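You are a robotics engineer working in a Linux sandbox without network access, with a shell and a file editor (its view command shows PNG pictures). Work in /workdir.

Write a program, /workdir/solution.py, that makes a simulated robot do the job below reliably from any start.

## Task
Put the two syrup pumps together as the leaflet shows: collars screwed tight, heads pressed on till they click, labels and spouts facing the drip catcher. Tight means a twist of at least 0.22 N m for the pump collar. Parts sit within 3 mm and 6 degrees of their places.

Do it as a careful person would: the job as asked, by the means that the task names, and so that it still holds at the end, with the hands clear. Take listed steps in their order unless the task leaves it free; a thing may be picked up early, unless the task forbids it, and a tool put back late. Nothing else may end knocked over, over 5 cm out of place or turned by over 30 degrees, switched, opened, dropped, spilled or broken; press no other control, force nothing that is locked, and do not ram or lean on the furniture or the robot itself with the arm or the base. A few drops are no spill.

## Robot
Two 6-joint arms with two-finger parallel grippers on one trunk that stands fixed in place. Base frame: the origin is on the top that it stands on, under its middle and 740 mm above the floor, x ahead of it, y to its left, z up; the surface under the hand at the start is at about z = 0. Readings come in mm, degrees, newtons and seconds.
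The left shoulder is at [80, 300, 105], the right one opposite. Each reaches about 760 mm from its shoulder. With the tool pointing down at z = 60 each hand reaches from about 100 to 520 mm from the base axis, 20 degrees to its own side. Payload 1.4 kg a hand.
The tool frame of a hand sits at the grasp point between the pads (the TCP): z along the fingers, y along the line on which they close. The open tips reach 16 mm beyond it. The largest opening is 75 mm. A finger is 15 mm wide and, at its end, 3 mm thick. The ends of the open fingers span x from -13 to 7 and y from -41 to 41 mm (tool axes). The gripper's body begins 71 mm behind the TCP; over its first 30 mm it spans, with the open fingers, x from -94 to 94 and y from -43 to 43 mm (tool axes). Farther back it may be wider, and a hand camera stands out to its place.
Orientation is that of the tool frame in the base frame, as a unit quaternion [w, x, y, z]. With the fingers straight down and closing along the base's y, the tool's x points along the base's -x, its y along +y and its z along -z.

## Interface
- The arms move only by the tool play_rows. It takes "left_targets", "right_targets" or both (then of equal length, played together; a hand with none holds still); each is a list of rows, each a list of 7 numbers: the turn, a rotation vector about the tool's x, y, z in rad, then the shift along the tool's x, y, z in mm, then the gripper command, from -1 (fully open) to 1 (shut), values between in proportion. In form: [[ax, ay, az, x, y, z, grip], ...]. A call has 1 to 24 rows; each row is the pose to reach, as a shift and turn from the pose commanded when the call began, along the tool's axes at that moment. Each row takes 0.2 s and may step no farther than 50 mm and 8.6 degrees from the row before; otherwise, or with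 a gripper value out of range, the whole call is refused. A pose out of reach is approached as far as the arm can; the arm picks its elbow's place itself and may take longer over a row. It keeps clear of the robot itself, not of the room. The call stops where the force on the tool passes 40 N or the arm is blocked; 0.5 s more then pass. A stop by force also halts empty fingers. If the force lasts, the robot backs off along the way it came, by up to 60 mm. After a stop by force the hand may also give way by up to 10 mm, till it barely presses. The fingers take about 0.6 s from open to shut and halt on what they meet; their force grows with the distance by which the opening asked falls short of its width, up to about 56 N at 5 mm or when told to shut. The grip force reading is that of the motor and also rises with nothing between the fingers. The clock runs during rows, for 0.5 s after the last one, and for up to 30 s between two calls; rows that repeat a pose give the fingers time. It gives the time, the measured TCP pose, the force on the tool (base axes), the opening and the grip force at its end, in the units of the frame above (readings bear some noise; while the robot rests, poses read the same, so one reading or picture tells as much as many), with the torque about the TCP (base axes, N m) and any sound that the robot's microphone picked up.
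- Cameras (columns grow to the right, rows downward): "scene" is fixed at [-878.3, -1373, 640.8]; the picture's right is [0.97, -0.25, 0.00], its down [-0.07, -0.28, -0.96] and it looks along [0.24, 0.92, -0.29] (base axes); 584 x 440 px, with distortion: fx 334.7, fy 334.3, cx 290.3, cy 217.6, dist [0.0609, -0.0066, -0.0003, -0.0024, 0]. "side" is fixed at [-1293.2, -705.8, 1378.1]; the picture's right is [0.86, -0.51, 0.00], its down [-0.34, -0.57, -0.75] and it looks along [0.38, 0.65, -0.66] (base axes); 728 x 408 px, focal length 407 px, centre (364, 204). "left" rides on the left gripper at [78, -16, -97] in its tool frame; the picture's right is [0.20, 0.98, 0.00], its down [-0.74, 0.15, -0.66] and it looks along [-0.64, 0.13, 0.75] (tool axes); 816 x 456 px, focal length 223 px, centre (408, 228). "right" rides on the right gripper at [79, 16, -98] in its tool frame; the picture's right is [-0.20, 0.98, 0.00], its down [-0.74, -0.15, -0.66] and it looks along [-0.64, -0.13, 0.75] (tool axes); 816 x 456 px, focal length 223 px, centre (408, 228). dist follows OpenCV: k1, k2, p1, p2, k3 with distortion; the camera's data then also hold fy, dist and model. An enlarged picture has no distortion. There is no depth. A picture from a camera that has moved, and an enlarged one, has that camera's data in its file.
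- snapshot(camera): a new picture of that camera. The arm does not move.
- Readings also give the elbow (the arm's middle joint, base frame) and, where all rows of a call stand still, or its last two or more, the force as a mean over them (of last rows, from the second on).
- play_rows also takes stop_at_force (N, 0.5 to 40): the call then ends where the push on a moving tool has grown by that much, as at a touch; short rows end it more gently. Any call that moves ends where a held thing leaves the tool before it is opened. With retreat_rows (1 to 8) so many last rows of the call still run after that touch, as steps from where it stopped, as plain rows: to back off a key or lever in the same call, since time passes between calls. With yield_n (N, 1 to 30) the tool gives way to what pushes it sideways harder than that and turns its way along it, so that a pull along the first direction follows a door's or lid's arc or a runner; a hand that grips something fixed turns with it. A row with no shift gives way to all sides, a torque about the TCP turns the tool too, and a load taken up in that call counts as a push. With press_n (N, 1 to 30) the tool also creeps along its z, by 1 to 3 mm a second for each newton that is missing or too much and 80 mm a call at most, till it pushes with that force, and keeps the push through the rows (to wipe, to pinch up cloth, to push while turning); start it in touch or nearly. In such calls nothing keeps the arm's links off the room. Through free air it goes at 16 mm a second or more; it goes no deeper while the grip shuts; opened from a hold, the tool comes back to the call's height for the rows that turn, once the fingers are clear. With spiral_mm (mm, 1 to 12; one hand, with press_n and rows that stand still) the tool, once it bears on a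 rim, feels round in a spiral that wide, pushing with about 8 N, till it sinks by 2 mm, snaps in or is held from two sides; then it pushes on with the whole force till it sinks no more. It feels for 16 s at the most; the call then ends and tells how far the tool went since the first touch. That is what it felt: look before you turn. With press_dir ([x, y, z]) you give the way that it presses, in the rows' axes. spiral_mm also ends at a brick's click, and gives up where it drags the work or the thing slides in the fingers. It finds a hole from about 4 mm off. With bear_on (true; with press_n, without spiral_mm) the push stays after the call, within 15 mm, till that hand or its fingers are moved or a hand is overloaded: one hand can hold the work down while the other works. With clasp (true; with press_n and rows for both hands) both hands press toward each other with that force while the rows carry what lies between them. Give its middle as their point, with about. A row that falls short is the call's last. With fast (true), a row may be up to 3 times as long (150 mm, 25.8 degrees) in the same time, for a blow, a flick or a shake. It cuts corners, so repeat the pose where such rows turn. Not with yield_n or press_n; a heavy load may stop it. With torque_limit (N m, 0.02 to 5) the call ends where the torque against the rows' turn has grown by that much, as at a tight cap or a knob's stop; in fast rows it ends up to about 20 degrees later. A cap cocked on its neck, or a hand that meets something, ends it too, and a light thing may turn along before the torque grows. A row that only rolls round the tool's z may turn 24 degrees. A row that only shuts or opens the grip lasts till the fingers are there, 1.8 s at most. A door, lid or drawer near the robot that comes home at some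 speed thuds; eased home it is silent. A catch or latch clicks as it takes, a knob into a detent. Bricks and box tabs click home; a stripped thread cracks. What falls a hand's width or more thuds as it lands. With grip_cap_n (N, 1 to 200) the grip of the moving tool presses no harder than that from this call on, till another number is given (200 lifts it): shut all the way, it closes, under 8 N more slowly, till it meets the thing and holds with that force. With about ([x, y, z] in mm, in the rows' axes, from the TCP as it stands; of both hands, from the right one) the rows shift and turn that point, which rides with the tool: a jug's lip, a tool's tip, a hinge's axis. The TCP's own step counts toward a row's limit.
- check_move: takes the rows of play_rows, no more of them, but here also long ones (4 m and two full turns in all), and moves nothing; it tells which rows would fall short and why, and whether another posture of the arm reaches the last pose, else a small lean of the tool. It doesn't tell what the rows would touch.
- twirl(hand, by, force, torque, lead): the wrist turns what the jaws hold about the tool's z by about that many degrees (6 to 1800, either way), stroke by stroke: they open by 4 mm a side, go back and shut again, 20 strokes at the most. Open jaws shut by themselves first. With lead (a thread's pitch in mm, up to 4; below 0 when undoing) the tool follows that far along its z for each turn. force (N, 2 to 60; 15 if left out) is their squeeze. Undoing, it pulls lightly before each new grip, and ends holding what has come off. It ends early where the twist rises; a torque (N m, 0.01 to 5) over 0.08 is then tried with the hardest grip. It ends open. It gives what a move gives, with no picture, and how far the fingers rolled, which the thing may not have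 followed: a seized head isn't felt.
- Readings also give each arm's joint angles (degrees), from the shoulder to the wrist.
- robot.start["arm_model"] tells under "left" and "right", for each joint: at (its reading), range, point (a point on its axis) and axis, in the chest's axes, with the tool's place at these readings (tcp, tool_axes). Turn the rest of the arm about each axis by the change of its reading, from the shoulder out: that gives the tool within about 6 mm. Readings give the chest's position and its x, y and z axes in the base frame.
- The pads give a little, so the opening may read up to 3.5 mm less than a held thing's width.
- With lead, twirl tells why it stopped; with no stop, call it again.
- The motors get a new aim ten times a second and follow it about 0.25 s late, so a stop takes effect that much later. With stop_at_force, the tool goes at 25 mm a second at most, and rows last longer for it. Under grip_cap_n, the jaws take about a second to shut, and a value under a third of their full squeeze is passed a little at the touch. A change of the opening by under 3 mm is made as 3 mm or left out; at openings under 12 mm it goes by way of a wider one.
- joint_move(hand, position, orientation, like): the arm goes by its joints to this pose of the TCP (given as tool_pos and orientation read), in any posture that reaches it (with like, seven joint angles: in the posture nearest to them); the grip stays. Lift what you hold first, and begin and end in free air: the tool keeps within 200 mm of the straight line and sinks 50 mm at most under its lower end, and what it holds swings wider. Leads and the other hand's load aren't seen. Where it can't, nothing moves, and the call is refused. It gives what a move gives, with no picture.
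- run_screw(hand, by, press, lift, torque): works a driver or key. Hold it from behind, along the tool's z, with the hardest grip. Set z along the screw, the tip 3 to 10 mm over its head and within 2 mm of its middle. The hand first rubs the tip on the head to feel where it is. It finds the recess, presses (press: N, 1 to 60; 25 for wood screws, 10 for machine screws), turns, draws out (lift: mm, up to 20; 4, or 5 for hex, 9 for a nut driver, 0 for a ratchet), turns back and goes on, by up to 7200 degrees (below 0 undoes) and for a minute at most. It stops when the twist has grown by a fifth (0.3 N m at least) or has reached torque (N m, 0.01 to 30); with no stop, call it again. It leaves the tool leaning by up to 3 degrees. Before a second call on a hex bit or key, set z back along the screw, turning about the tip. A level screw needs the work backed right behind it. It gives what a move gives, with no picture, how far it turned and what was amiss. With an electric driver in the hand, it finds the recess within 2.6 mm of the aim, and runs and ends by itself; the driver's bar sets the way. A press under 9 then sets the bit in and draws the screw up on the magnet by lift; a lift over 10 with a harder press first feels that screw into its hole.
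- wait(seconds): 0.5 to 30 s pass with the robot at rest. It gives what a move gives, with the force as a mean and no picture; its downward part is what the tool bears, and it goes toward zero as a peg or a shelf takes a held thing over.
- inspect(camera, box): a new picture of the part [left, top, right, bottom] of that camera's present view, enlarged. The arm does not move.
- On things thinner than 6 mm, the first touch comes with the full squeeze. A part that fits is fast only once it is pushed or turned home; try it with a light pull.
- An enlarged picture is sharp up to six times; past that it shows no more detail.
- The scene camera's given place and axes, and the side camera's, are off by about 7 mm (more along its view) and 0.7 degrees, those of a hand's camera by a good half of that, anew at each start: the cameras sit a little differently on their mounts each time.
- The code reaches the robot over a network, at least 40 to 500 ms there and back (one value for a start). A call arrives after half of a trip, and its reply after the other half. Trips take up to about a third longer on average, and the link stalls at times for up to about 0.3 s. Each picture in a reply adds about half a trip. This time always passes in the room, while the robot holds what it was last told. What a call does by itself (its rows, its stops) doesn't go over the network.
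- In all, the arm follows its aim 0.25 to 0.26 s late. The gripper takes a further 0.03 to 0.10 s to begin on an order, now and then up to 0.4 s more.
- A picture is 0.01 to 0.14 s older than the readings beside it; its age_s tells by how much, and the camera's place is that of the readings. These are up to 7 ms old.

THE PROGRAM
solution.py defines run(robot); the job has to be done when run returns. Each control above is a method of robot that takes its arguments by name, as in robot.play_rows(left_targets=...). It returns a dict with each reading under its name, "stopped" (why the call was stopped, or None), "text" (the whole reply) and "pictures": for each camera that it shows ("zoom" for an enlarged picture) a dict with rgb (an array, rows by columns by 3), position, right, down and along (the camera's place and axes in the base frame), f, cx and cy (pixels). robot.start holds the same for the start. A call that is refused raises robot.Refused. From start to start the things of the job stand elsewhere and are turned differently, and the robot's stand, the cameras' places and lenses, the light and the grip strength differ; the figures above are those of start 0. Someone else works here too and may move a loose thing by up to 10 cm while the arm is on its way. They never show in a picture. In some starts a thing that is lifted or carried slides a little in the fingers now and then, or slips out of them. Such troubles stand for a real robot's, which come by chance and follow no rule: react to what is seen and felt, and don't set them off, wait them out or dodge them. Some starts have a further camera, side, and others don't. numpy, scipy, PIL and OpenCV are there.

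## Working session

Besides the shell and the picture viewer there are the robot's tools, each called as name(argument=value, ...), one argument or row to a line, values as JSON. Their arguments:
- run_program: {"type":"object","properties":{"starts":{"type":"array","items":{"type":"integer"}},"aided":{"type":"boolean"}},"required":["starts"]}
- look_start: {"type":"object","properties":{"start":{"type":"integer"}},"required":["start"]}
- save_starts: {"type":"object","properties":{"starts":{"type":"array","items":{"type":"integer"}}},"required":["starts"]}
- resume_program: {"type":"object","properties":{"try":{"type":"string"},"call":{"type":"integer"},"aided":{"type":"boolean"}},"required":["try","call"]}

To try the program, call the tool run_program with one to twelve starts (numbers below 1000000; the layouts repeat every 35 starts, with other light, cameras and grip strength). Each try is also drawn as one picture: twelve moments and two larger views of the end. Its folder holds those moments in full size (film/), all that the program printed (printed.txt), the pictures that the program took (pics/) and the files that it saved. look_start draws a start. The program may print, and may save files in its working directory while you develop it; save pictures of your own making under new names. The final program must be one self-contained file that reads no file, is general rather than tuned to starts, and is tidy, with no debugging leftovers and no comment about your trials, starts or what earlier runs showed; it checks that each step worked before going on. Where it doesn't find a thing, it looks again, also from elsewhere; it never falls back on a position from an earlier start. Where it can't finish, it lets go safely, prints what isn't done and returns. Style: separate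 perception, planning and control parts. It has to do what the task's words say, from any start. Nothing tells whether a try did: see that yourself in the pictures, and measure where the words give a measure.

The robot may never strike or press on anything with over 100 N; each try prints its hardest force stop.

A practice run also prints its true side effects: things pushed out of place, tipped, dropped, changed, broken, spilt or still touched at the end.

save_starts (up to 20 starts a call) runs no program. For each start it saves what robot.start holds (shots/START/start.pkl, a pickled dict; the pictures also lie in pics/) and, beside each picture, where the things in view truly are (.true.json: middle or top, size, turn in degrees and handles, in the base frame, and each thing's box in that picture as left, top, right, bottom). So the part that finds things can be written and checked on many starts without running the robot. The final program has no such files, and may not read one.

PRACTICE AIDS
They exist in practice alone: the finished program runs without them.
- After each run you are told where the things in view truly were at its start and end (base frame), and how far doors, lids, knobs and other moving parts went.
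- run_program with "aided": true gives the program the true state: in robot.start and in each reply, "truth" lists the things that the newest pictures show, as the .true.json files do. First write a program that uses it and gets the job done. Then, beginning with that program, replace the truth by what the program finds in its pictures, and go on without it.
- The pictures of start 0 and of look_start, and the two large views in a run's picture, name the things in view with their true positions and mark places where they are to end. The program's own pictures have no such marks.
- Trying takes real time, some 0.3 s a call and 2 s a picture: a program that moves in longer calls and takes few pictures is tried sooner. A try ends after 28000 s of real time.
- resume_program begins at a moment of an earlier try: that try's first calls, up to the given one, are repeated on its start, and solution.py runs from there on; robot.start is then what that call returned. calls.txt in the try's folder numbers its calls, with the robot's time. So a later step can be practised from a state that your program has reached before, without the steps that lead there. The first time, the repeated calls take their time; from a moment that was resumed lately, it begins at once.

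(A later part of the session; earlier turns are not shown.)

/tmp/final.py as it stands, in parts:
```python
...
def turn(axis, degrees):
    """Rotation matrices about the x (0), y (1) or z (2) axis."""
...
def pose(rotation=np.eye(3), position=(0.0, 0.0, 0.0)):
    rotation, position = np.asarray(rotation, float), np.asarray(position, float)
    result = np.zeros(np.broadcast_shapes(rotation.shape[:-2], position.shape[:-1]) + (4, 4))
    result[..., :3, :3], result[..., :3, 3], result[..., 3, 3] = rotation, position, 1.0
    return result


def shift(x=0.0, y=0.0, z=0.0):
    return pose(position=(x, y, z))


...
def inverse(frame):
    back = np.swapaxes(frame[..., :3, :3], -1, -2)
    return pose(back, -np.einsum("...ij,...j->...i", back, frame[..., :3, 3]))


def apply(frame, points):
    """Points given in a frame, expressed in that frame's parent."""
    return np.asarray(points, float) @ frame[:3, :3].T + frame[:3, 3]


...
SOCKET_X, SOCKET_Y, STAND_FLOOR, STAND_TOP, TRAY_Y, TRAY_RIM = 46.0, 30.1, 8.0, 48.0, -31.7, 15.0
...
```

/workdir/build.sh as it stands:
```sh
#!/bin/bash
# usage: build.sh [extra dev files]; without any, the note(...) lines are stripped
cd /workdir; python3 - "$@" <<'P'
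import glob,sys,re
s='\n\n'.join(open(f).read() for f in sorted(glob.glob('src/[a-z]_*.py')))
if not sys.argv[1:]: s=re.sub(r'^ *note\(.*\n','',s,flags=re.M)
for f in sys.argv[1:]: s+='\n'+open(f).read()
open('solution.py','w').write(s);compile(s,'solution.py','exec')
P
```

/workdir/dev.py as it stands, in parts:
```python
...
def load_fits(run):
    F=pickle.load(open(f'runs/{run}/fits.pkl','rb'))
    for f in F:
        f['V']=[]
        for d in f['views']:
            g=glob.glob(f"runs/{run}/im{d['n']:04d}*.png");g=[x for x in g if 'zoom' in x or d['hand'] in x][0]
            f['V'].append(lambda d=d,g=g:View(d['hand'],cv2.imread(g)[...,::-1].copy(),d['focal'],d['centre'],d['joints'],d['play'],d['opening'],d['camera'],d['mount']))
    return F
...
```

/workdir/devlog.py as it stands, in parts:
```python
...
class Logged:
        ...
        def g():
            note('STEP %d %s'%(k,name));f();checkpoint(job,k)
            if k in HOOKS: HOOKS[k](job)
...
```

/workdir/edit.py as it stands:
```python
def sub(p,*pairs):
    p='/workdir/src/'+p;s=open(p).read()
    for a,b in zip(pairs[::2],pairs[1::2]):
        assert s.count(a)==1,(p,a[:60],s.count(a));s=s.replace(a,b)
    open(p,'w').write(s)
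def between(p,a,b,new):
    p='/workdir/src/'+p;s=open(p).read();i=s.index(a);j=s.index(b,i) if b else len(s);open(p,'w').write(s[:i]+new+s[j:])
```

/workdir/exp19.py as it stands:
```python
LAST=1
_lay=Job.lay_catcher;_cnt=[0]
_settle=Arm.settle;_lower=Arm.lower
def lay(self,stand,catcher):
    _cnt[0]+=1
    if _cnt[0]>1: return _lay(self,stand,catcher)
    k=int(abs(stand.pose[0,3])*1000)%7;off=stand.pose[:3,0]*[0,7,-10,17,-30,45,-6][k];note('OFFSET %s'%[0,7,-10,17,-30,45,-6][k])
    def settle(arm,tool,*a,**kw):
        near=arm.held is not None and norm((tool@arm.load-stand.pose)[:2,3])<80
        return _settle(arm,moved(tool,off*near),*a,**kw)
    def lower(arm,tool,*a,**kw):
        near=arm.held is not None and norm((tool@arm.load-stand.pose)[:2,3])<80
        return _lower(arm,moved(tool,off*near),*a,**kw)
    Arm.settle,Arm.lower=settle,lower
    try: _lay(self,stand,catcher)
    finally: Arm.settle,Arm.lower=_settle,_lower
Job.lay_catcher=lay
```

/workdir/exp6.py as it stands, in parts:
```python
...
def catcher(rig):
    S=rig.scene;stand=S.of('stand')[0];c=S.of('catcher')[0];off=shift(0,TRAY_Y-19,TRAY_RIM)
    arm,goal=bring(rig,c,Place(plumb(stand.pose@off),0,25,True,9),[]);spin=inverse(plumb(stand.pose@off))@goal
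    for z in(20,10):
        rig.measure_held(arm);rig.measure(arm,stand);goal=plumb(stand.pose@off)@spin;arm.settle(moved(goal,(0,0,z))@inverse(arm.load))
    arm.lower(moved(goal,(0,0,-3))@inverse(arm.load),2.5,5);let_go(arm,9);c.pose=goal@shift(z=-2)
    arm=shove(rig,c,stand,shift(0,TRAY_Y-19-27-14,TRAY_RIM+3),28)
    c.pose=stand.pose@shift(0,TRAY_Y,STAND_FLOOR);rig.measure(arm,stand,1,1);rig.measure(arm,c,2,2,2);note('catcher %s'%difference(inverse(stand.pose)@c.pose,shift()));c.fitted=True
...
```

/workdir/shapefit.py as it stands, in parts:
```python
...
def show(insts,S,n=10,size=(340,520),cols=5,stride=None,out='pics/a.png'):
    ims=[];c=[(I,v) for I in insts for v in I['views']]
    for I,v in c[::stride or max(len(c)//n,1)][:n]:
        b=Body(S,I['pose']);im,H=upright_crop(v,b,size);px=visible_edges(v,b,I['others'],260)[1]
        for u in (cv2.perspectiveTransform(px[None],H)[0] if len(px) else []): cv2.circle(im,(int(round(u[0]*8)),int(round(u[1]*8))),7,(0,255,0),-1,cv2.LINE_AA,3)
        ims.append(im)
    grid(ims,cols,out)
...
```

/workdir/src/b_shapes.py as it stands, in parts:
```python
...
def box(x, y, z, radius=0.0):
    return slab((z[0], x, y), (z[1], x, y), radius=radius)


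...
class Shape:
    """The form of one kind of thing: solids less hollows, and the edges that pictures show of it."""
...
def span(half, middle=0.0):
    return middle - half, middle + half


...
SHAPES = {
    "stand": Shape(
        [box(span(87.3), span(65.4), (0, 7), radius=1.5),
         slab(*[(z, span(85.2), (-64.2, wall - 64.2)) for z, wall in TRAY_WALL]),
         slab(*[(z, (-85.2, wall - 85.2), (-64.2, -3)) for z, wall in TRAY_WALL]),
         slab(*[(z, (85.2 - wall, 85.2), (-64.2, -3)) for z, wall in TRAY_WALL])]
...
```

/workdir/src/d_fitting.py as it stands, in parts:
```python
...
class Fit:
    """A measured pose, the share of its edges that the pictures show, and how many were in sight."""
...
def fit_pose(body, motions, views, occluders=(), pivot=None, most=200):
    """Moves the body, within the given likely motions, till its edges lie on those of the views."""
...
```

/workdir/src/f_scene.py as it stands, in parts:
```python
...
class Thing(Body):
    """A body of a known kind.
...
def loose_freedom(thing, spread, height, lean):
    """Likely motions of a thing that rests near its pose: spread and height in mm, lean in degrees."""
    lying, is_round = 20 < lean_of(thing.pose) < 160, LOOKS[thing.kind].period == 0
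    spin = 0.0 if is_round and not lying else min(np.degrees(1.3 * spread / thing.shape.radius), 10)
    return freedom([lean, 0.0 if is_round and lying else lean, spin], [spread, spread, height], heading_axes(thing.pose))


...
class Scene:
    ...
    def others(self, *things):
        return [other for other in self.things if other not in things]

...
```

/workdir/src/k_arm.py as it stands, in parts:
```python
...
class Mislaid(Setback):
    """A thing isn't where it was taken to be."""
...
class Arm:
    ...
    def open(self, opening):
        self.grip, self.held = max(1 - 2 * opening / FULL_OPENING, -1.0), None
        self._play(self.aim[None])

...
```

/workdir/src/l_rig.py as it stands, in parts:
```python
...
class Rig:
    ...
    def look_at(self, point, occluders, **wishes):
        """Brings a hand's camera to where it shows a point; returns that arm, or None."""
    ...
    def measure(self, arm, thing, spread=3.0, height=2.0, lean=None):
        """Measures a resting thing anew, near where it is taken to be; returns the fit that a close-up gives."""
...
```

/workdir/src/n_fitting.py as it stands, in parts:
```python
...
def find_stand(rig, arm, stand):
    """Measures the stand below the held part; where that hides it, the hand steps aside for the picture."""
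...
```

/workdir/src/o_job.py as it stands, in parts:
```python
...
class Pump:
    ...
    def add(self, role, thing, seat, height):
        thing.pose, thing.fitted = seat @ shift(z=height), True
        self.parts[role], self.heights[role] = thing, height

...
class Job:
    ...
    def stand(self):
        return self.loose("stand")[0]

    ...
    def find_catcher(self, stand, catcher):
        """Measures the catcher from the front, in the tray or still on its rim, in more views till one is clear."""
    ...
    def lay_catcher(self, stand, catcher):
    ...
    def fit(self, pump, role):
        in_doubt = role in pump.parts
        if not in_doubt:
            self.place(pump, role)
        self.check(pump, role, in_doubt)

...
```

View /workdir/pics/a.png

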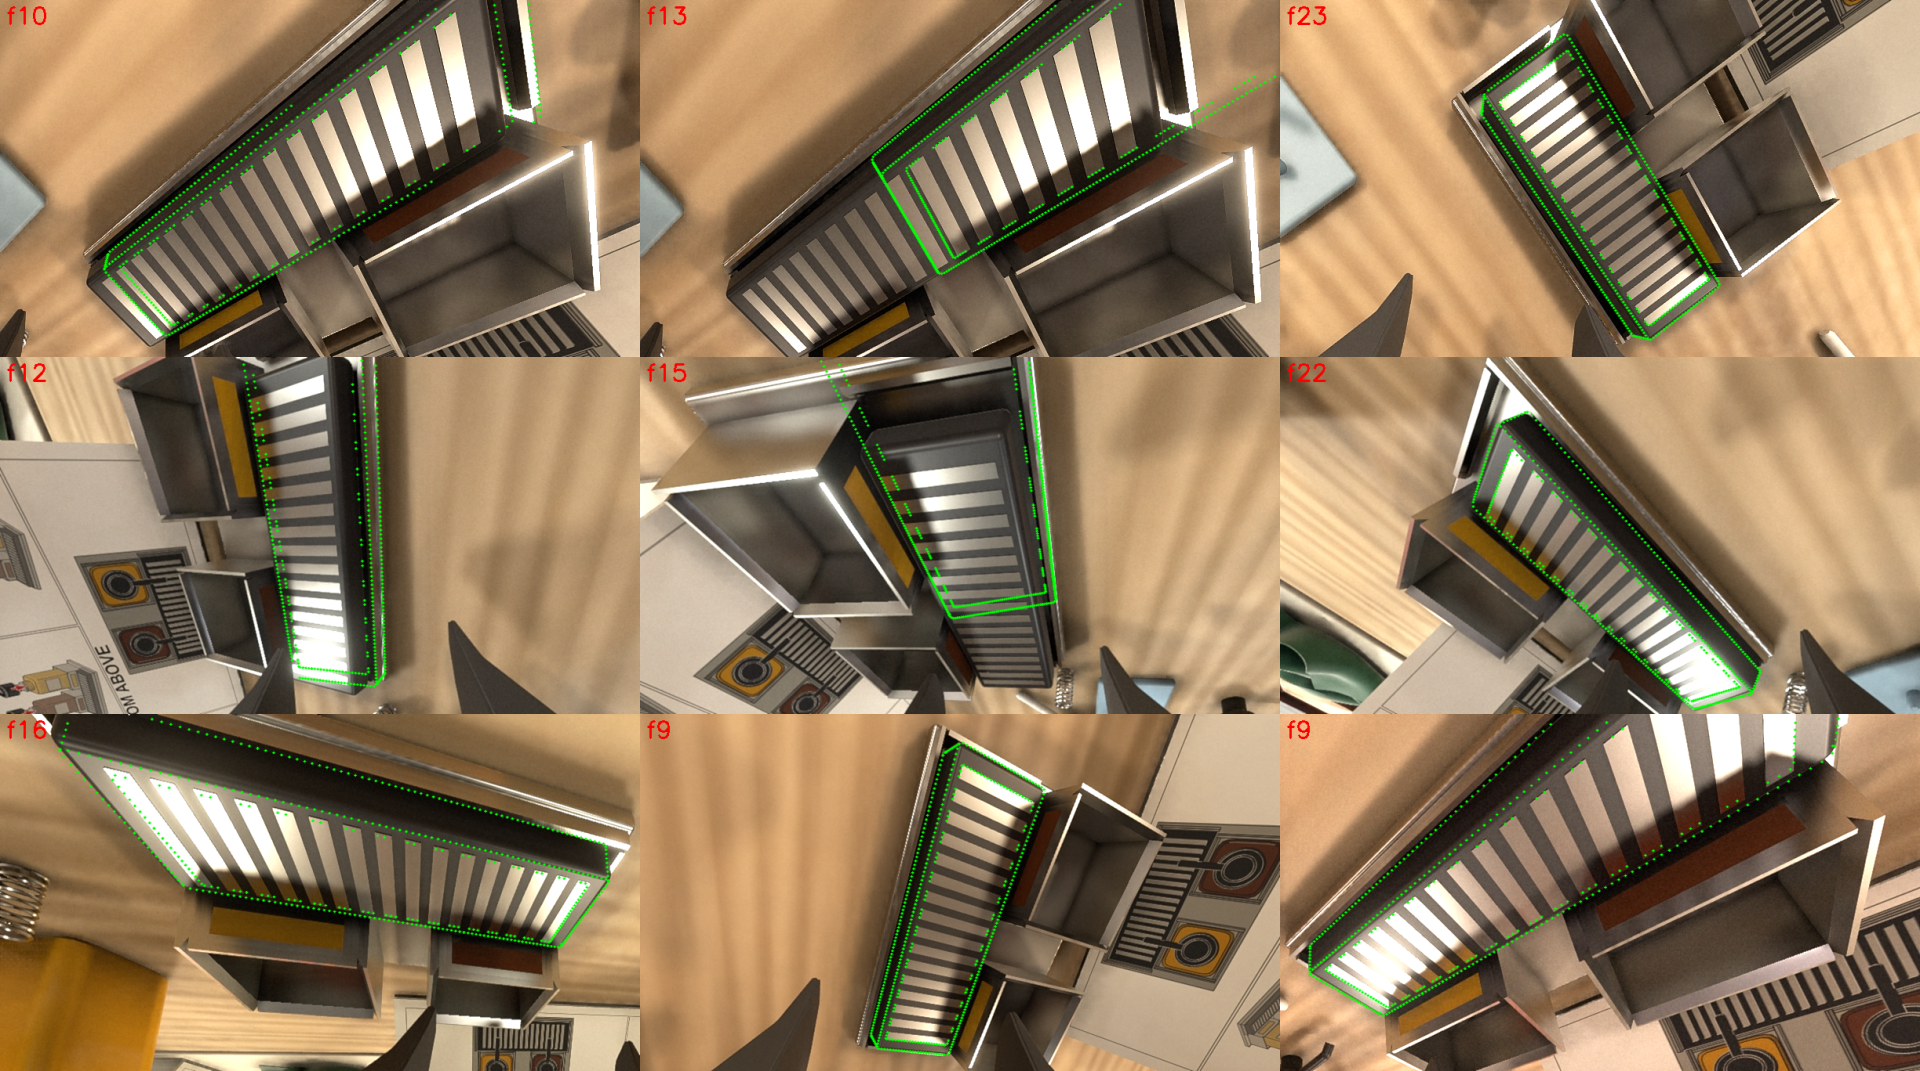

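```bash
cd /workdir && grep -n "def edges" -A28 src/b_shapes.py | tail -32; cat tfind.py | head -40; cat > riv.py <<'E'
exec(open('dev.py').read())
import time
half=float(sys.argv[1])
S=Shape([box(span(79.3), span(26.5), (0, 16.4), radius=2)],
  marks=[np.array([[x - 2.6, y, 16.7], [x + 2.6, y, 16.7]]) for x in np.linspace(-69.4, 69.4, 16) for y in (-22.3, 22.3)]
  +[np.array([[x+s, -half, 16.7], [x+s, half, 16.7]]) for x in np.linspace(-69.4, 69.4, 16) for s in (-2.6,2.6)])
for d in sorted(glob.glob('runs/037_*'))+['runs/036_start124']:
    F=load_fits(d[5:]);out=[];seen=set()
    for i,f in enumerate(F):
        if f['text'] not in('measure','held') or f['kind']!='catcher' or f['views'][0]['n'] in seen: continue
        seen.add(f['views'][0]['n'])
        V=[g() for g in f['V']]
        T=Thing(S,f['before'],f['kind']);O=[Thing(SHAPES[k],p,k) for k,p in f['others']]
        if f['text']=='held':
            out.append('h%.2f/%.2f'%(f['support'],fit_pose(T,loose_freedom(T,1,1,1),V,O).support));continue
        b=max((fit_pose(T,loose_freedom(T,3*L,2*L**.5,2.5*L),V,O) for L in (1,2.5)),key=lambda r:r.support);rs=[]
        for k in range(-10,11):
            G=replace(T,pose=b.pose@shift(9.253*k));r=fit_pose(G,loose_freedom(G,1,1,1),V,O);rs.append(r.support*(r.seen>60))
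        o=np.argsort(rs)[::-1]
        out.append('#%d %.2f/%.2f best %.2f(%d) next %.2f(%d)'%(i,f['support'],b.support,rs[o[0]],o[0]-10,rs[o[1]],o[1]-10))
    print(d[-3:],' | '.join(out),flush=True)
E
export OMP_NUM_THREADS=1; python3 riv.py 22 > /tmp/r22 & python3 riv.py 9 > /tmp/r9; wait; cat /tmp/r22; echo; cat /tmp/r9
```

```text
152:    def edges(self, eye, spacing):
153-        """Points on the edges and on the contours as seen from the eye, and their directions."""
154-        start, end, radii = self.ribs[:, :3], self.ribs[:, 3:6], self.ribs[:, 6:]
155-        length, axis = norm(end - start), unit(end - start)
156-        height = ((eye - start) * axis).sum(1)
157-        outward = eye - start - height[:, None] * axis
158-        cosine = (radii[:, 0] + (radii[:, 1] - radii[:, 0]) * height / length) / norm(outward)
159-        stride = max(int(round(spacing)), 1)
160-        found = [(self.fixed_edges[0][::stride], self.fixed_edges[1][::stride])]
161-        for k in np.flatnonzero(np.abs(cosine) < 1):
162-            sideways = np.sqrt(1 - cosine[k] ** 2) * np.cross(axis[k], unit(outward[k]))
163-            for side in (1, -1) if radii[k].any() else (0,):
164-                normal = cosine[k] * unit(outward[k]) + side * sideways
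165-                found.append(along_line(np.array([start[k], end[k]]) + np.outer(radii[k], normal), stride))
166-        return np.vstack([part[0] for part in found]), np.vstack([part[1] for part in found])
167-
168-    @cached_property
169-    def skins(self):
170-        """For each solid, points that cover its outside."""
171-        spacing = np.clip(self.radius / 9, 4.0, 12.0)
172-        skins = [solid.surface(spacing) for solid in self.solids]
173-        return [skin[np.unique(np.round(skin / spacing * 3), axis=0, return_index=True)[1]] for skin in skins]
174-
175-    @cached_property
176-    def surface(self):
177-        points = np.vstack(self.skins)
178-        return points[np.abs(self.exact_distance(points)) < 0.5]
179-
180-
exec(open('dev.py').read())
for run in (RUNS[int(sys.argv[1]):int(sys.argv[2])]):
    V,M=calibrated(run);G,B=aligned_truth(run);t=time.time();S=Scene();S.take_stock(V);s='%s %.0fs '%(run,time.time()-t)
    pickle.dump(([(t.kind,t.pose) for t in S.things],S.clutter.shape.heights),open(f'pics/scene_{run}.pkl','wb'))
    for k,l in LOOKS.items():
        s+=' |'+k[:5]
        for b in S.of(k):
            c=[o for kk,o in B if kk==k and norm(o.middle-b.middle)<12]
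            s+=' %.1f'%norm(c[0].middle-b.middle) if c else ' (%d,%d,%d)'%(*b.middle[:2],yaw_of(b.pose))
            if c and k in ('stand','head'): s+='/%.0f'%wrap(yaw_of(b.pose)-yaw_of(c[0].pose))
            if k in JARS and c:
                v=label_votes(b,V,S.others(b));i=int(round(wrap(yaw_of(c[0].pose)-yaw_of(b.pose))/90))%4
                s+=' ['+' '.join('%.1f:%.1f'%(x[0],x[1]/(x[0]+1e-6)) for x in np.roll(v,-i,0))+']'
        s+=' MISSING'*(l.count-len(S.of(k)))
    print(s,flush=True)
147 #0 0.41/0.39 best 0.54(10) next 0.53(9) | #3 0.72/0.83 best 0.83(0) next 0.80(-1) | #4 0.74/0.81 best 0.81(-1) next 0.80(0) | h0.66/0.79 | h0.67/0.66 | h0.66/0.68 | #12 0.72/0.86 best 0.86(0) next 0.79(1) | #13 0.43/0.53 best 0.53(0) next 0.50(2)
148 #0 0.79/0.88 best 0.88(0) next 0.82(1) | #1 0.76/0.82 best 0.82(0) next 0.78(1) | h0.67/0.77 | h0.62/0.78 | h0.63/0.78 | #9 0.61/0.81 best 0.88(2) next 0.87(3) | #11 0.49/0.65 best 0.68(3) next 0.68(5) | #16 0.57/0.81 best 0.80(0) next 0.75(1) | #18 0.39/0.61 best 0.81(-10) next 0.81(-4)
149 #0 0.72/0.87 best 0.87(0) next 0.81(-1) | #1 0.14/0.11 best 0.15(10) next 0.14(9) | #4 0.61/0.81 best 0.81(0) next 0.77(-1) | #5 0.70/0.89 best 0.89(0) next 0.84(-1) | #6 0.68/0.84 best 0.84(0) next 0.81(-1) | h0.69/0.79 | h0.66/0.79 | h0.66/0.80 | #14 0.68/0.85 best 0.85(0) next 0.83(-1) | #15 0.62/0.60 best 0.60(-7) next 0.60(0)
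151 #0 0.81/0.90 best 0.90(0) next 0.88(-1) | #1 0.81/0.85 best 0.85(0) next 0.84(-1) | h0.75/0.81 | h0.75/0.83 | h0.75/0.84 | #9 0.64/0.87 best 0.87(0) next 0.79(-1) | #11 0.45/0.63 best 0.68(1) next 0.64(0) | #15 0.82/0.89 best 0.89(0) next 0.85(-1) | #16 0.81/0.89 best 0.89(0) next 0.86(-1)
152 #0 0.78/0.89 best 0.89(0) next 0.84(1) | #1 0.72/0.87 best 0.87(0) next 0.83(1) | h0.65/0.81 | h0.66/0.82 | h0.68/0.82 | #9 0.56/0.81 best 0.88(1) next 0.80(0) | #11 0.47/0.72 best 0.78(-1) next 0.72(0) | #14 0.31/0.56 best 0.91(-8) next 0.89(-9) | #19 0.59/0.86 best 0.86(0) next 0.78(1) | #21 0.52/0.84 best 0.85(0) next 0.78(1) | #26 0.67/0.83 best 0.83(0) next 0.76(1) | #27 0.61/0.84 best 0.84(0) next 0.76(1)
153 #0 0.79/0.89 best 0.89(0) next 0.84(1) | #1 0.76/0.85 best 0.85(0) next 0.82(1) | h0.68/0.81 | h0.65/0.81 | h0.66/0.82 | #9 0.53/0.76 best 0.80(-1) next 0.77(4) | #11 0.47/0.54 best 0.63(1) next 0.60(-7) | #13 0.50/0.38 best 0.39(-1) next 0.39(0) | #16 0.37/0.31 best 0.42(8) next 0.42(7) | #21 0.50/0.73 best 0.80(-1) next 0.74(-2) | #23 0.56/0.44 best 0.46(-6) next 0.45(-10) | #27 0.69/0.84 best 0.84(0) next 0.76(1) | #28 0.52/0.83 best 0.83(0) next 0.77(1)
154 #0 0.77/0.88 best 0.88(0) next 0.82(1) | #1 0.73/0.83 best 0.83(0) next 0.79(1) | h0.61/0.77 | h0.64/0.78 | h0.66/0.78 | #9 0.70/0.86 best 0.86(0) next 0.79(-1) | #10 0.62/0.71 best 0.72(0) next 0.66(1)
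155 #0 0.78/0.88 best 0.88(0) next 0.81(-1) | #1 0.74/0.82 best 0.82(0) next 0.79(-1) | h0.68/0.78 | h0.66/0.79 | h0.66/0.78 | #9 0.68/0.82 best 0.82(-3) next 0.82(0) | #10 0.58/0.58 best 0.60(10) next 0.60(3)
124 #0 0.80/0.90 best 0.90(0) next 0.83(1) | #1 0.76/0.87 best 0.87(0) next 0.83(1) | h0.70/0.83 | h0.68/0.81 | h0.66/0.82 | #15 0.66/0.77 best 0.82(7) next 0.80(3) | #17 0.75/0.87 best 0.87(0) next 0.80(-1) | #18 0.66/0.81 best 0.81(0) next 0.79(-4) | #19 0.34/0.50 best 0.53(-6) next 0.53(-4) | #21 0.52/0.80 best 0.85(2) next 0.81(3) | #26 0.69/0.83 best 0.83(0) next 0.78(-2)

147 #0 0.41/0.52 best 0.87(7) next 0.82(9) | #3 0.72/0.76 best 0.76(0) next 0.74(-1) | #4 0.74/0.72 best 0.72(0) next 0.72(-2) | h0.66/0.66 | h0.67/0.67 | h0.66/0.66 | #12 0.72/0.81 best 0.81(0) next 0.74(1) | #13 0.43/0.66 best 0.66(0) next 0.63(1)
148 #0 0.79/0.84 best 0.84(0) next 0.78(2) | #1 0.76/0.79 best 0.79(0) next 0.76(2) | h0.67/0.73 | h0.62/0.72 | h0.63/0.72 | #9 0.61/0.74 best 0.82(2) next 0.81(4) | #11 0.49/0.64 best 0.67(3) next 0.66(4) | #16 0.57/0.75 best 0.75(0) next 0.68(1) | #18 0.39/0.56 best 0.75(-5) next 0.73(-4)
149 #0 0.72/0.82 best 0.82(0) next 0.77(-2) | #1 0.14/0.21 best 0.29(9) next 0.29(10) | #4 0.61/0.78 best 0.77(0) next 0.72(-1) | #5 0.70/0.82 best 0.82(0) next 0.78(-2) | #6 0.68/0.79 best 0.79(0) next 0.75(-2) | h0.69/0.70 | h0.66/0.74 | h0.66/0.74 | #14 0.68/0.80 best 0.80(0) next 0.78(-1) | #15 0.62/0.63 best 0.64(-1) next 0.63(-5)
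151 #0 0.81/0.87 best 0.87(0) next 0.85(-2) | #1 0.81/0.83 best 0.83(0) next 0.80(-1) | h0.75/0.76 | h0.75/0.81 | h0.75/0.80 | #9 0.64/0.84 best 0.84(0) next 0.75(-1) | #11 0.45/0.66 best 0.73(1) next 0.66(0) | #15 0.82/0.88 best 0.88(0) next 0.82(-1) | #16 0.81/0.87 best 0.87(0) next 0.81(-1)
152 #0 0.78/0.84 best 0.84(0) next 0.80(2) | #1 0.72/0.81 best 0.81(0) next 0.79(2) | h0.65/0.74 | h0.66/0.75 | h0.68/0.75 | #9 0.56/0.82 best 0.82(0) next 0.73(-1) | #11 0.47/0.66 best 0.73(-1) next 0.66(1) | #14 0.31/0.48 best 0.80(-8) next 0.80(-10) | #19 0.59/0.76 best 0.76(0) next 0.68(1) | #21 0.52/0.78 best 0.79(0) next 0.68(-1) | #26 0.67/0.75 best 0.75(0) next 0.67(1) | #27 0.61/0.77 best 0.77(0) next 0.68(1)
153 #0 0.79/0.85 best 0.85(0) next 0.80(2) | #1 0.76/0.80 best 0.80(0) next 0.77(2) | h0.68/0.77 | h0.65/0.75 | h0.66/0.76 | #9 0.53/0.68 best 0.75(-1) next 0.70(0) | #11 0.47/0.62 best 0.64(1) next 0.63(-4) | #13 0.50/0.45 best 0.49(-3) next 0.48(-2) | #16 0.37/0.38 best 0.72(10) next 0.71(8) | #21 0.50/0.70 best 0.70(0) next 0.65(-1) | #23 0.56/0.54 best 0.54(0) next 0.53(-1) | #27 0.69/0.79 best 0.79(0) next 0.71(1) | #28 0.52/0.78 best 0.78(0) next 0.72(1)
154 #0 0.77/0.84 best 0.84(0) next 0.77(3) | #1 0.73/0.78 best 0.78(0) next 0.76(2) | h0.61/0.70 | h0.64/0.71 | h0.66/0.73 | #9 0.70/0.79 best 0.79(0) next 0.71(-1) | #10 0.62/0.79 best 0.80(0) next 0.71(1)
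155 #0 0.78/0.83 best 0.83(0) next 0.78(-2) | #1 0.74/0.78 best 0.78(0) next 0.74(-2) | h0.68/0.73 | h0.66/0.75 | h0.66/0.72 | #9 0.68/0.75 best 0.75(0) next 0.74(-3) | #10 0.58/0.57 best 0.60(1) next 0.59(5)
124 #0 0.80/0.86 best 0.86(0) next 0.79(3) | #1 0.76/0.83 best 0.83(0) next 0.79(2) | h0.70/0.78 | h0.68/0.76 | h0.66/0.77 | #15 0.66/0.75 best 0.83(2) next 0.79(3) | #17 0.75/0.82 best 0.82(0) next 0.77(-2) | #18 0.66/0.78 best 0.78(0) next 0.75(-2) | #19 0.34/0.37 best 0.48(-8) next 0.42(-9) | #21 0.52/0.75 best 0.80(3) next 0.76(2) | #26 0.69/0.78 best 0.78(0) next 0.74(-2)
```

```bash
cd /workdir && python3 - <<'E'
from edit import *
between('o_job.py','    def find_catcher(self','    def lay_catcher(self','''    def find_catcher(self, stand, catcher):
        """Measures the catcher, in the tray or still on its rim, from far enough in front for both its ends to show."""
        guesses, best = (shift(0, TRAY_Y, STAND_FLOOR + 1), inverse(stand.pose) @ catcher.pose), Fit(catcher.pose, 0.0, 0)
        for azimuth in (-90, -45, -135):
            arm = self.rig.look_at(apply(stand.pose, (0, TRAY_Y, 35)), self.scene.others(stand, catcher), distance=240.0,
                                   facing=stand.pose[:3, :3] @ turn(2, azimuth)[:, 0], elevations=(45, 80))
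            if arm:
                find_stand(self.rig, arm, stand)
            for guess in guesses if arm else ():
                catcher.pose = stand.pose @ guess
                best = max(best, self.rig.measure(arm, catcher, 4.0, 2.0, 2.5), key=lambda fit: (fit.shown, fit.support))
            catcher.pose = best.pose
            if best.clear:
                return
        if not best.shown:
            raise Mislaid(catcher, "the catcher isn't in its tray")

''')
E
./build.sh devlog.py exp19.py
```

```text
(no output)
```

run_program(
  starts=[148,151,152,153,156,157,158],
)

```text
start 148: the program ran to its end; ended at 205 s after 104 calls; force stops 0; side effects: none; picture: runs/038_start148/film.png
truly, at the start (base frame, mm): syrup stand middle [391.0, 204.0, 24.0], turned -96.0 degrees; drip catcher middle [234.0, 172.0, 9.0], turned 70.0 degrees; brown sugar jar middle [389.0, 465.0, 67.0], turned -141.0 degrees; pump barrel middle [175.0, 494.0, 19.0], turned 118.0 degrees; pump spring middle [378.0, 379.0, 15.0], turned 140.0 degrees; pump plunger middle [225.0, 411.0, 46.0], turned -75.0 degrees; honey jar middle [492.0, 2.0, 67.0], turned 104.0 degrees; pump barrel middle [341.0, -139.0, 15.0], turned -45.0 degrees; pump spring middle [410.0, 45.0, 15.0], turned -160.0 degrees; pump plunger middle [295.0, -42.0, 46.0], turned -90.0 degrees; pump collar middle [394.0, 563.0, 16.0], turned -20.0 degrees; pump head middle [472.0, 501.0, 14.0], turned -11.0 degrees; pump collar middle [545.0, -148.0, 16.0], turned 92.0 degrees; pump head middle [116.0, 33.0, 14.0], turned 116.0 degrees; rice box cover middle [413.0, -350.0, 18.0], turned -90.0 degrees; parts drainer middle [218.0, 438.0, 24.0], turned -75.0 degrees
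truly, at the end (base frame, mm): syrup stand middle [391.0, 204.0, 24.0], turned -96.0 degrees; drip catcher middle [361.0, 208.0, 17.0], turned -96.0 degrees; brown sugar jar middle [389.0, 465.0, 67.0], turned -141.0 degrees; pump barrel middle [175.0, 494.0, 19.0], turned 118.0 degrees; pump spring middle [378.0, 379.0, 15.0], turned 140.0 degrees; pump plunger middle [225.0, 411.0, 46.0], turned -75.0 degrees; honey jar middle [492.0, 2.0, 67.0], turned 104.0 degrees; pump barrel middle [341.0, -139.0, 15.0], turned -45.0 degrees; pump spring middle [410.0, 45.0, 15.0], turned -160.0 degrees; pump plunger middle [295.0, -42.0, 46.0], turned -90.0 degrees; pump collar middle [394.0, 563.0, 16.0], turned -20.0 degrees; pump head middle [472.0, 501.0, 14.0], turned -11.0 degrees; pump collar middle [545.0, -148.0, 16.0], turned 92.0 degrees; pump head middle [116.0, 33.0, 14.0], turned 116.0 degrees; parts drainer middle [218.0, 438.0, 24.0], turned -75.0 degrees; parts drainer middle [295.0, -70.0, 24.0], turned -90.0 degrees
Both pumps are assembled.

start 151: the program ran to its end; ended at 259 s after 144 calls; force stops 0; side effects: none; picture: runs/038_start151/film.png
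truly, at the start (base frame, mm): syrup stand middle [369.0, 181.0, 24.0], turned 11.0 degrees; drip catcher middle [155.0, 141.0, 9.0], turned 2.0 degrees; brown sugar jar middle [139.0, 435.0, 67.0], turned 150.0 degrees; pump barrel middle [449.0, 542.0, 11.0], turned -145.0 degrees; pump spring middle [295.0, 302.0, 15.0], turned -90.0 degrees; pump plunger middle [310.0, 443.0, 46.0], turned -91.0 degrees; honey jar middle [529.0, -146.0, 67.0], turned 69.0 degrees; pump barrel middle [572.0, -5.0, 11.0], turned -106.0 degrees; pump spring middle [431.0, -138.0, 15.0], turned -73.0 degrees; pump collar middle [390.0, 521.0, 16.0], turned 106.0 degrees; pump head middle [190.0, 256.0, 14.0], turned 66.0 degrees; pump collar middle [144.0, -42.0, 16.0], turned 95.0 degrees; pump head middle [145.0, 57.0, 14.0], turned 172.0 degrees; rice box cover middle [413.0, -350.0, 18.0], turned -90.0 degrees; long divider middle [281.0, -350.0, 24.0], turned -90.0 degrees; short divider middle [245.0, -350.0, 24.0], turned -90.0 degrees
truly, at the end (base frame, mm): syrup stand middle [369.0, 181.0, 24.0], turned 11.0 degrees; drip catcher middle [376.0, 149.0, 17.0], turned 11.0 degrees; brown sugar jar middle [139.0, 435.0, 67.0], turned 150.0 degrees; pump barrel middle [449.0, 542.0, 11.0], turned -145.0 degrees; pump spring middle [295.0, 302.0, 15.0], turned -90.0 degrees; pump plunger middle [310.0, 443.0, 46.0], turned -91.0 degrees; honey jar middle [529.0, -146.0, 67.0], turned 69.0 degrees; pump barrel middle [572.0, -5.0, 11.0], turned -106.0 degrees; pump collar middle [390.0, 521.0, 16.0], turned 106.0 degrees; pump head middle [190.0, 256.0, 14.0], turned 66.0 degrees; pump collar middle [144.0, -42.0, 16.0], turned 95.0 degrees; pump head middle [145.0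, 57.0, 14.0], turned 172.0 degrees; parts drainer middle [294.0, -67.0, 24.0], turned -98.0 degrees; leaflet middle [604.0, 380.0, 133.0], turned -90.0 degrees; rice box cover middle [413.0, -350.0, 18.0], turned -90.0 degrees; teapot lid middle [795.0, 162.0, 16.0], turned -180.0 degrees
Both pumps are assembled.

start 152: the program ran to its end; ended at 191 s after 106 calls; force stops 0; side effects: none; picture: runs/038_start152/film.png
truly, at the start (base frame, mm): syrup stand middle [370.0, 101.0, 24.0], turned -91.0 degrees; drip catcher middle [182.0, 93.0, 9.0], turned -17.0 degrees; brown sugar jar middle [322.0, 333.0, 67.0], turned -141.0 degrees; pump barrel middle [368.0, 484.0, 11.0], turned 75.0 degrees; honey jar middle [113.0, -51.0, 67.0], turned -162.0 degrees; pump barrel middle [439.0, -143.0, 11.0], turned 5.0 degrees; pump plunger middle [242.0, -60.0, 46.0], turned -91.0 degrees; pump collar middle [364.0, 407.0, 16.0], turned -94.0 degrees; pump head middle [378.0, 230.0, 14.0], turned 81.0 degrees; pump collar middle [550.0, -269.0, 16.0], turned 48.0 degrees; pump head middle [117.0, -163.0, 14.0], turned 117.0 degrees; leaflet middle [551.0, 237.0, 133.0], turned -90.0 degrees; rice box cover middle [363.0, -450.0, 18.0], turned -90.0 degrees; parts drainer middle [213.0, 299.0, 24.0], turned -92.0 degrees; long divider middle [231.0, -450.0, 24.0], turned -90.0 degrees; short divider middle [195.0, -450.0, 24.0], turned -90.0 degrees
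truly, at the end (base frame, mm): syrup stand middle [370.0, 101.0, 24.0], turned -91.0 degrees; drip catcher middle [338.0, 102.0, 17.0], turned -91.0 degrees; brown sugar jar middle [322.0, 333.0, 67.0], turned -141.0 degrees; pump barrel middle [368.0, 484.0, 11.0], turned 75.0 degrees; pump spring middle [136.0, 173.0, 15.0], turned 168.0 degrees; honey jar middle [113.0, -51.0, 67.0], turned -162.0 degrees; pump barrel middle [439.0, -143.0, 11.0], turned 5.0 degrees; pump plunger middle [242.0, -60.0, 46.0], turned -91.0 degrees; pump collar middle [364.0, 407.0, 16.0], turned -94.0 degrees; pump head middle [378.0, 230.0, 14.0], turned 81.0 degrees; pump collar middle [550.0, -269.0, 16.0], turned 48.0 degrees; pump head middle [117.0, -163.0, 14.0], turned 117.0 degrees; parts drainer middle [241.0, -88.0, 24.0], turned -91.0 degrees; parts drainer middle [213.0, 299.0, 24.0], turned -92.0 degrees; leaflet middle [551.0, 237.0, 133.0], turned -90.0 degrees; long divider middle [231.0, -450.0, 24.0], turned -90.0 degrees
Both pumps are assembled.

start 153: the program ran to its end; ended at 227 s after 126 calls; force stops 0; side effects: none; picture: runs/038_start153/film.png
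truly, at the start (base frame, mm): syrup stand middle [416.0, 0.0, 24.0], turned -90.0 degrees; drip catcher middle [250.0, 5.0, 9.0], turned -105.0 degrees; brown sugar jar middle [417.0, 343.0, 67.0], turned -171.0 degrees; pump barrel middle [350.0, 195.0, 15.0], turned -133.0 degrees; pump spring middle [351.0, 116.0, 15.0], turned 133.0 degrees; pump plunger middle [295.0, 202.0, 46.0], turned -90.0 degrees; honey jar middle [468.0, -199.0, 67.0], turned -9.0 degrees; pump barrel middle [517.0, -339.0, 17.0], turned 22.0 degrees; pump spring middle [374.0, -159.0, 15.0], turned 102.0 degrees; pump plunger middle [258.0, -247.0, 46.0], turned -79.0 degrees; pump collar middle [73.0, 139.0, 16.0], turned 172.0 degrees; pump head middle [190.0, 163.0, 14.0], turned -104.0 degrees; pump collar middle [387.0, -300.0, 16.0], turned 109.0 degrees; pump head middle [267.0, -385.0, 22.0], turned 61.0 degrees; parts drainer middle [295.0, 230.0, 24.0], turned -90.0 degrees; parts drainer middle [263.0, -275.0, 24.0], turned -79.0 degrees
truly, at the end (base frame, mm): syrup stand middle [416.0, 0.0, 24.0], turned -90.0 degrees; drip catcher middle [386.0, 1.0, 17.0], turned -90.0 degrees; brown sugar jar middle [417.0, 343.0, 67.0], turned -171.0 degrees; pump barrel middle [350.0, 195.0, 15.0], turned -133.0 degrees; pump spring middle [351.0, 116.0, 15.0], turned 133.0 degrees; pump plunger middle [295.0, 202.0, 46.0], turned -90.0 degrees; honey jar middle [468.0, -199.0, 67.0], turned -9.0 degrees; pump barrel middle [517.0, -339.0, 17.0], turned 22.0 degrees; pump spring middle [374.0, -159.0, 15.0], turned 102.0 degrees; pump plunger middle [258.0, -247.0, 46.0], turned -79.0 degrees; pump collar middle [73.0, 139.0, 16.0], turned 172.0 degrees; pump head middle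 [190.0, 163.0, 14.0], turned -104.0 degrees; pump collar middle [387.0, -300.0, 16.0], turned 109.0 degrees; pump head middle [267.0, -385.0, 22.0], turned 61.0 degrees; parts drainer middle [263.0, -275.0, 24.0], turned -79.0 degrees; parts drainer middle [295.0, 230.0, 24.0], turned -90.0 degrees
Both pumps are assembled.

start 156: the program ran to its end; ended at 267 s after 155 calls; force stops 0; side effects: none; picture: runs/038_start156/film.png
truly, at the start (base frame, mm): syrup stand middle [416.0, 307.0, 24.0], turned -93.0 degrees; drip catcher middle [235.0, 249.0, 9.0], turned -24.0 degrees; brown sugar jar middle [140.0, 433.0, 67.0], turned 132.0 degrees; pump barrel middle [112.0, 567.0, 11.0], turned 111.0 degrees; pump plunger middle [295.0, 502.0, 46.0], turned -90.0 degrees; honey jar middle [602.0, 160.0, 67.0], turned 144.0 degrees; pump barrel middle [509.0, -11.0, 11.0], turned 135.0 degrees; pump plunger middle [269.0, 70.0, 46.0], turned -77.0 degrees; pump collar middle [425.0, 520.0, 16.0], turned 17.0 degrees; pump head middle [434.0, 622.0, 14.0], turned 173.0 degrees; pump collar middle [395.0, 139.0, 16.0], turned 169.0 degrees; pump head middle [133.0, 127.0, 14.0], turned -63.0 degrees; rice box cover middle [413.0, -250.0, 18.0], turned -90.0 degrees; long divider middle [281.0, -250.0, 24.0], turned -90.0 degrees; parts drainer middle [295.0, 530.0, 24.0], turned -90.0 degrees; short divider middle [245.0, -250.0, 24.0], turned -90.0 degrees
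truly, at the end (base frame, mm): syrup stand middle [416.0, 307.0, 24.0], turned -93.0 degrees; drip catcher middle [386.0, 309.0, 17.0], turned -93.0 degrees; brown sugar jar middle [140.0, 433.0, 67.0], turned 132.0 degrees; pump barrel middle [112.0, 567.0, 11.0], turned 111.0 degrees; pump spring middle [365.0, 482.0, 15.0], turned 12.0 degrees; pump plunger middle [295.0, 502.0, 46.0], turned -90.0 degrees; honey jar middle [602.0, 160.0, 67.0], turned 144.0 degrees; pump barrel middle [509.0, -11.0, 11.0], turned 135.0 degrees; pump spring middle [368.0, 62.0, 15.0], turned 31.0 degrees; pump plunger middle [269.0, 70.0, 46.0], turned -77.0 degrees; pump collar middle [425.0, 520.0, 16.0], turned 17.0 degrees; pump head middle [434.0, 622.0, 14.0], turned 173.0 degrees; pump collar middle [395.0, 139.0, 16.0], turned 169.0 degrees; pump head middle [133.0, 127.0, 14.0], turned -63.0 degrees; parts drainer middle [295.0, 530.0, 24.0], turned -90.0 degrees; leaflet middle [602.0, 452.0, 133.0], turned -89.0 degrees
Both pumps are assembled.

start 157: the program ran to its end; ended at 199 s after 103 calls; force stops 0; side effects: none; picture: runs/038_start157/film.png
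truly, at the start (base frame, mm): syrup stand middle [400.0, 190.0, 24.0], turned 90.0 degrees; drip catcher middle [198.0, 171.0, 9.0], turned 15.0 degrees; brown sugar jar middle [419.0, 338.0, 67.0], turned -117.0 degrees; pump barrel middle [372.0, 427.0, 11.0], turned -98.0 degrees; pump spring middle [463.0, 486.0, 15.0], turned -22.0 degrees; pump plunger middle [207.0, 347.0, 46.0], turned -65.0 degrees; honey jar middle [151.0, -116.0, 67.0], turned -22.0 degrees; pump barrel middle [148.0, -6.0, 11.0], turned -134.0 degrees; pump spring middle [443.0, -150.0, 15.0], turned -23.0 degrees; pump plunger middle [277.0, -40.0, 46.0], turned -89.0 degrees; pump collar middle [316.0, 352.0, 16.0], turned -53.0 degrees; pump head middle [320.0, 517.0, 14.0], turned 88.0 degrees; pump collar middle [603.0, 28.0, 16.0], turned 110.0 degrees; pump head middle [520.0, -66.0, 14.0], turned 175.0 degrees; rice box cover middle [413.0, -350.0, 18.0], turned -90.0 degrees; long divider middle [281.0, -350.0, 24.0], turned -90.0 degrees
truly, at the end (base frame, mm): syrup stand middle [400.0, 190.0, 24.0], turned 90.0 degrees; drip catcher middle [430.0, 196.0, 20.0], turned 90.0 degrees; brown sugar jar middle [419.0, 338.0, 67.0], turned -117.0 degrees; pump barrel middle [372.0, 427.0, 11.0], turned -98.0 degrees; pump spring middle [463.0, 486.0, 15.0], turned -22.0 degrees; honey jar middle [151.0, -116.0, 67.0], turned -22.0 degrees; pump barrel middle [148.0, -6.0, 11.0], turned -134.0 degrees; pump plunger middle [277.0, -40.0, 46.0], turned -89.0 degrees; pump collar middle [316.0, 352.0, 16.0], turned -53.0 degrees; pump head middle [320.0, 517.0, 14.0], turned 88.0 degrees; pump collar middle [603.0, 28.0, 16.0], turned 110.0 degrees; pump head middle [520.0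, -66.0, 14.0], turned 175.0 degrees; short divider middle [245.0, -350.0, 24.0], turned -90.0 degrees; short divider middle [209.0, -350.0, 24.0], turned -90.0 degrees; long divider middle [281.0, -350.0, 24.0], turned -90.0 degrees
Setback: there is no room to push the catcher.
Setback: there is no room to push the catcher.
Setback: there is no room to push the catcher.
Setback: there is no room to push the catcher.
Setback: there is no room to push the catcher.
Setback: there is no room to push the catcher.
Setback: there is no room to push the catcher.
Setback: there is no room to push the catcher.
Setback: there is no room to push the catcher.
Not done: put the drip catcher in its tray.

start 158: the program ran to its end; ended at 257 s after 132 calls; force stops 0; side effects: none; picture: runs/038_start158/film.png
truly, at the start (base frame, mm): syrup stand middle [391.0, 107.0, 24.0], turned -97.0 degrees; drip catcher middle [218.0, 70.0, 9.0], turned 40.0 degrees; brown sugar jar middle [576.0, -17.0, 67.0], turned -158.0 degrees; pump barrel middle [418.0, 402.0, 11.0], turned 36.0 degrees; pump spring middle [281.0, 500.0, 15.0], turned -117.0 degrees; pump plunger middle [295.0, 302.0, 46.0], turned -90.0 degrees; honey jar middle [402.0, -63.0, 67.0], turned -69.0 degrees; pump barrel middle [175.0, -369.0, 19.0], turned -175.0 degrees; pump spring middle [557.0, -80.0, 15.0], turned 121.0 degrees; pump collar middle [190.0, 243.0, 16.0], turned -62.0 degrees; pump head middle [167.0, 350.0, 14.0], turned 4.0 degrees; pump collar middle [316.0, -148.0, 16.0], turned -140.0 degrees; pump head middle [292.0, -237.0, 14.0], turned 43.0 degrees; parts drainer middle [295.0, 330.0, 24.0], turned -90.0 degrees; rice box cover middle [413.0, -450.0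, 18.0], turned -90.0 degrees; leaflet middle [592.0, 266.0, 133.0], turned -89.0 degrees
truly, at the end (base frame, mm): syrup stand middle [391.0, 107.0, 24.0], turned -97.0 degrees; drip catcher middle [361.0, 111.0, 17.0], turned -97.0 degrees; brown sugar jar middle [576.0, -17.0, 67.0], turned -158.0 degrees; pump barrel middle [418.0, 402.0, 11.0], turned 36.0 degrees; pump plunger middle [295.0, 302.0, 46.0], turned -90.0 degrees; honey jar middle [402.0, -63.0, 67.0], turned -69.0 degrees; pump barrel middle [175.0, -369.0, 19.0], turned -175.0 degrees; pump collar middle [190.0, 243.0, 16.0], turned -62.0 degrees; pump head middle [167.0, 350.0, 14.0], turned 4.0 degrees; pump collar middle [316.0, -148.0, 16.0], turned -140.0 degrees; pump head middle [292.0, -237.0, 14.0], turned 43.0 degrees; parts drainer middle [197.0, -150.0, 24.0], turned -91.0 degrees; parts drainer middle [295.0, 330.0, 24.0], turned -90.0 degrees; leaflet middle [592.0, 266.0, 133.0], turned -89.0 degrees; long divider middle [237.0, -475.0, 24.0], turned -81.0 degrees; short divider middle [202.0, -481.0, 24.0], turned -81.0 degrees
Setback: the catcher isn't where it was.
Both pumps are assembled.
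```

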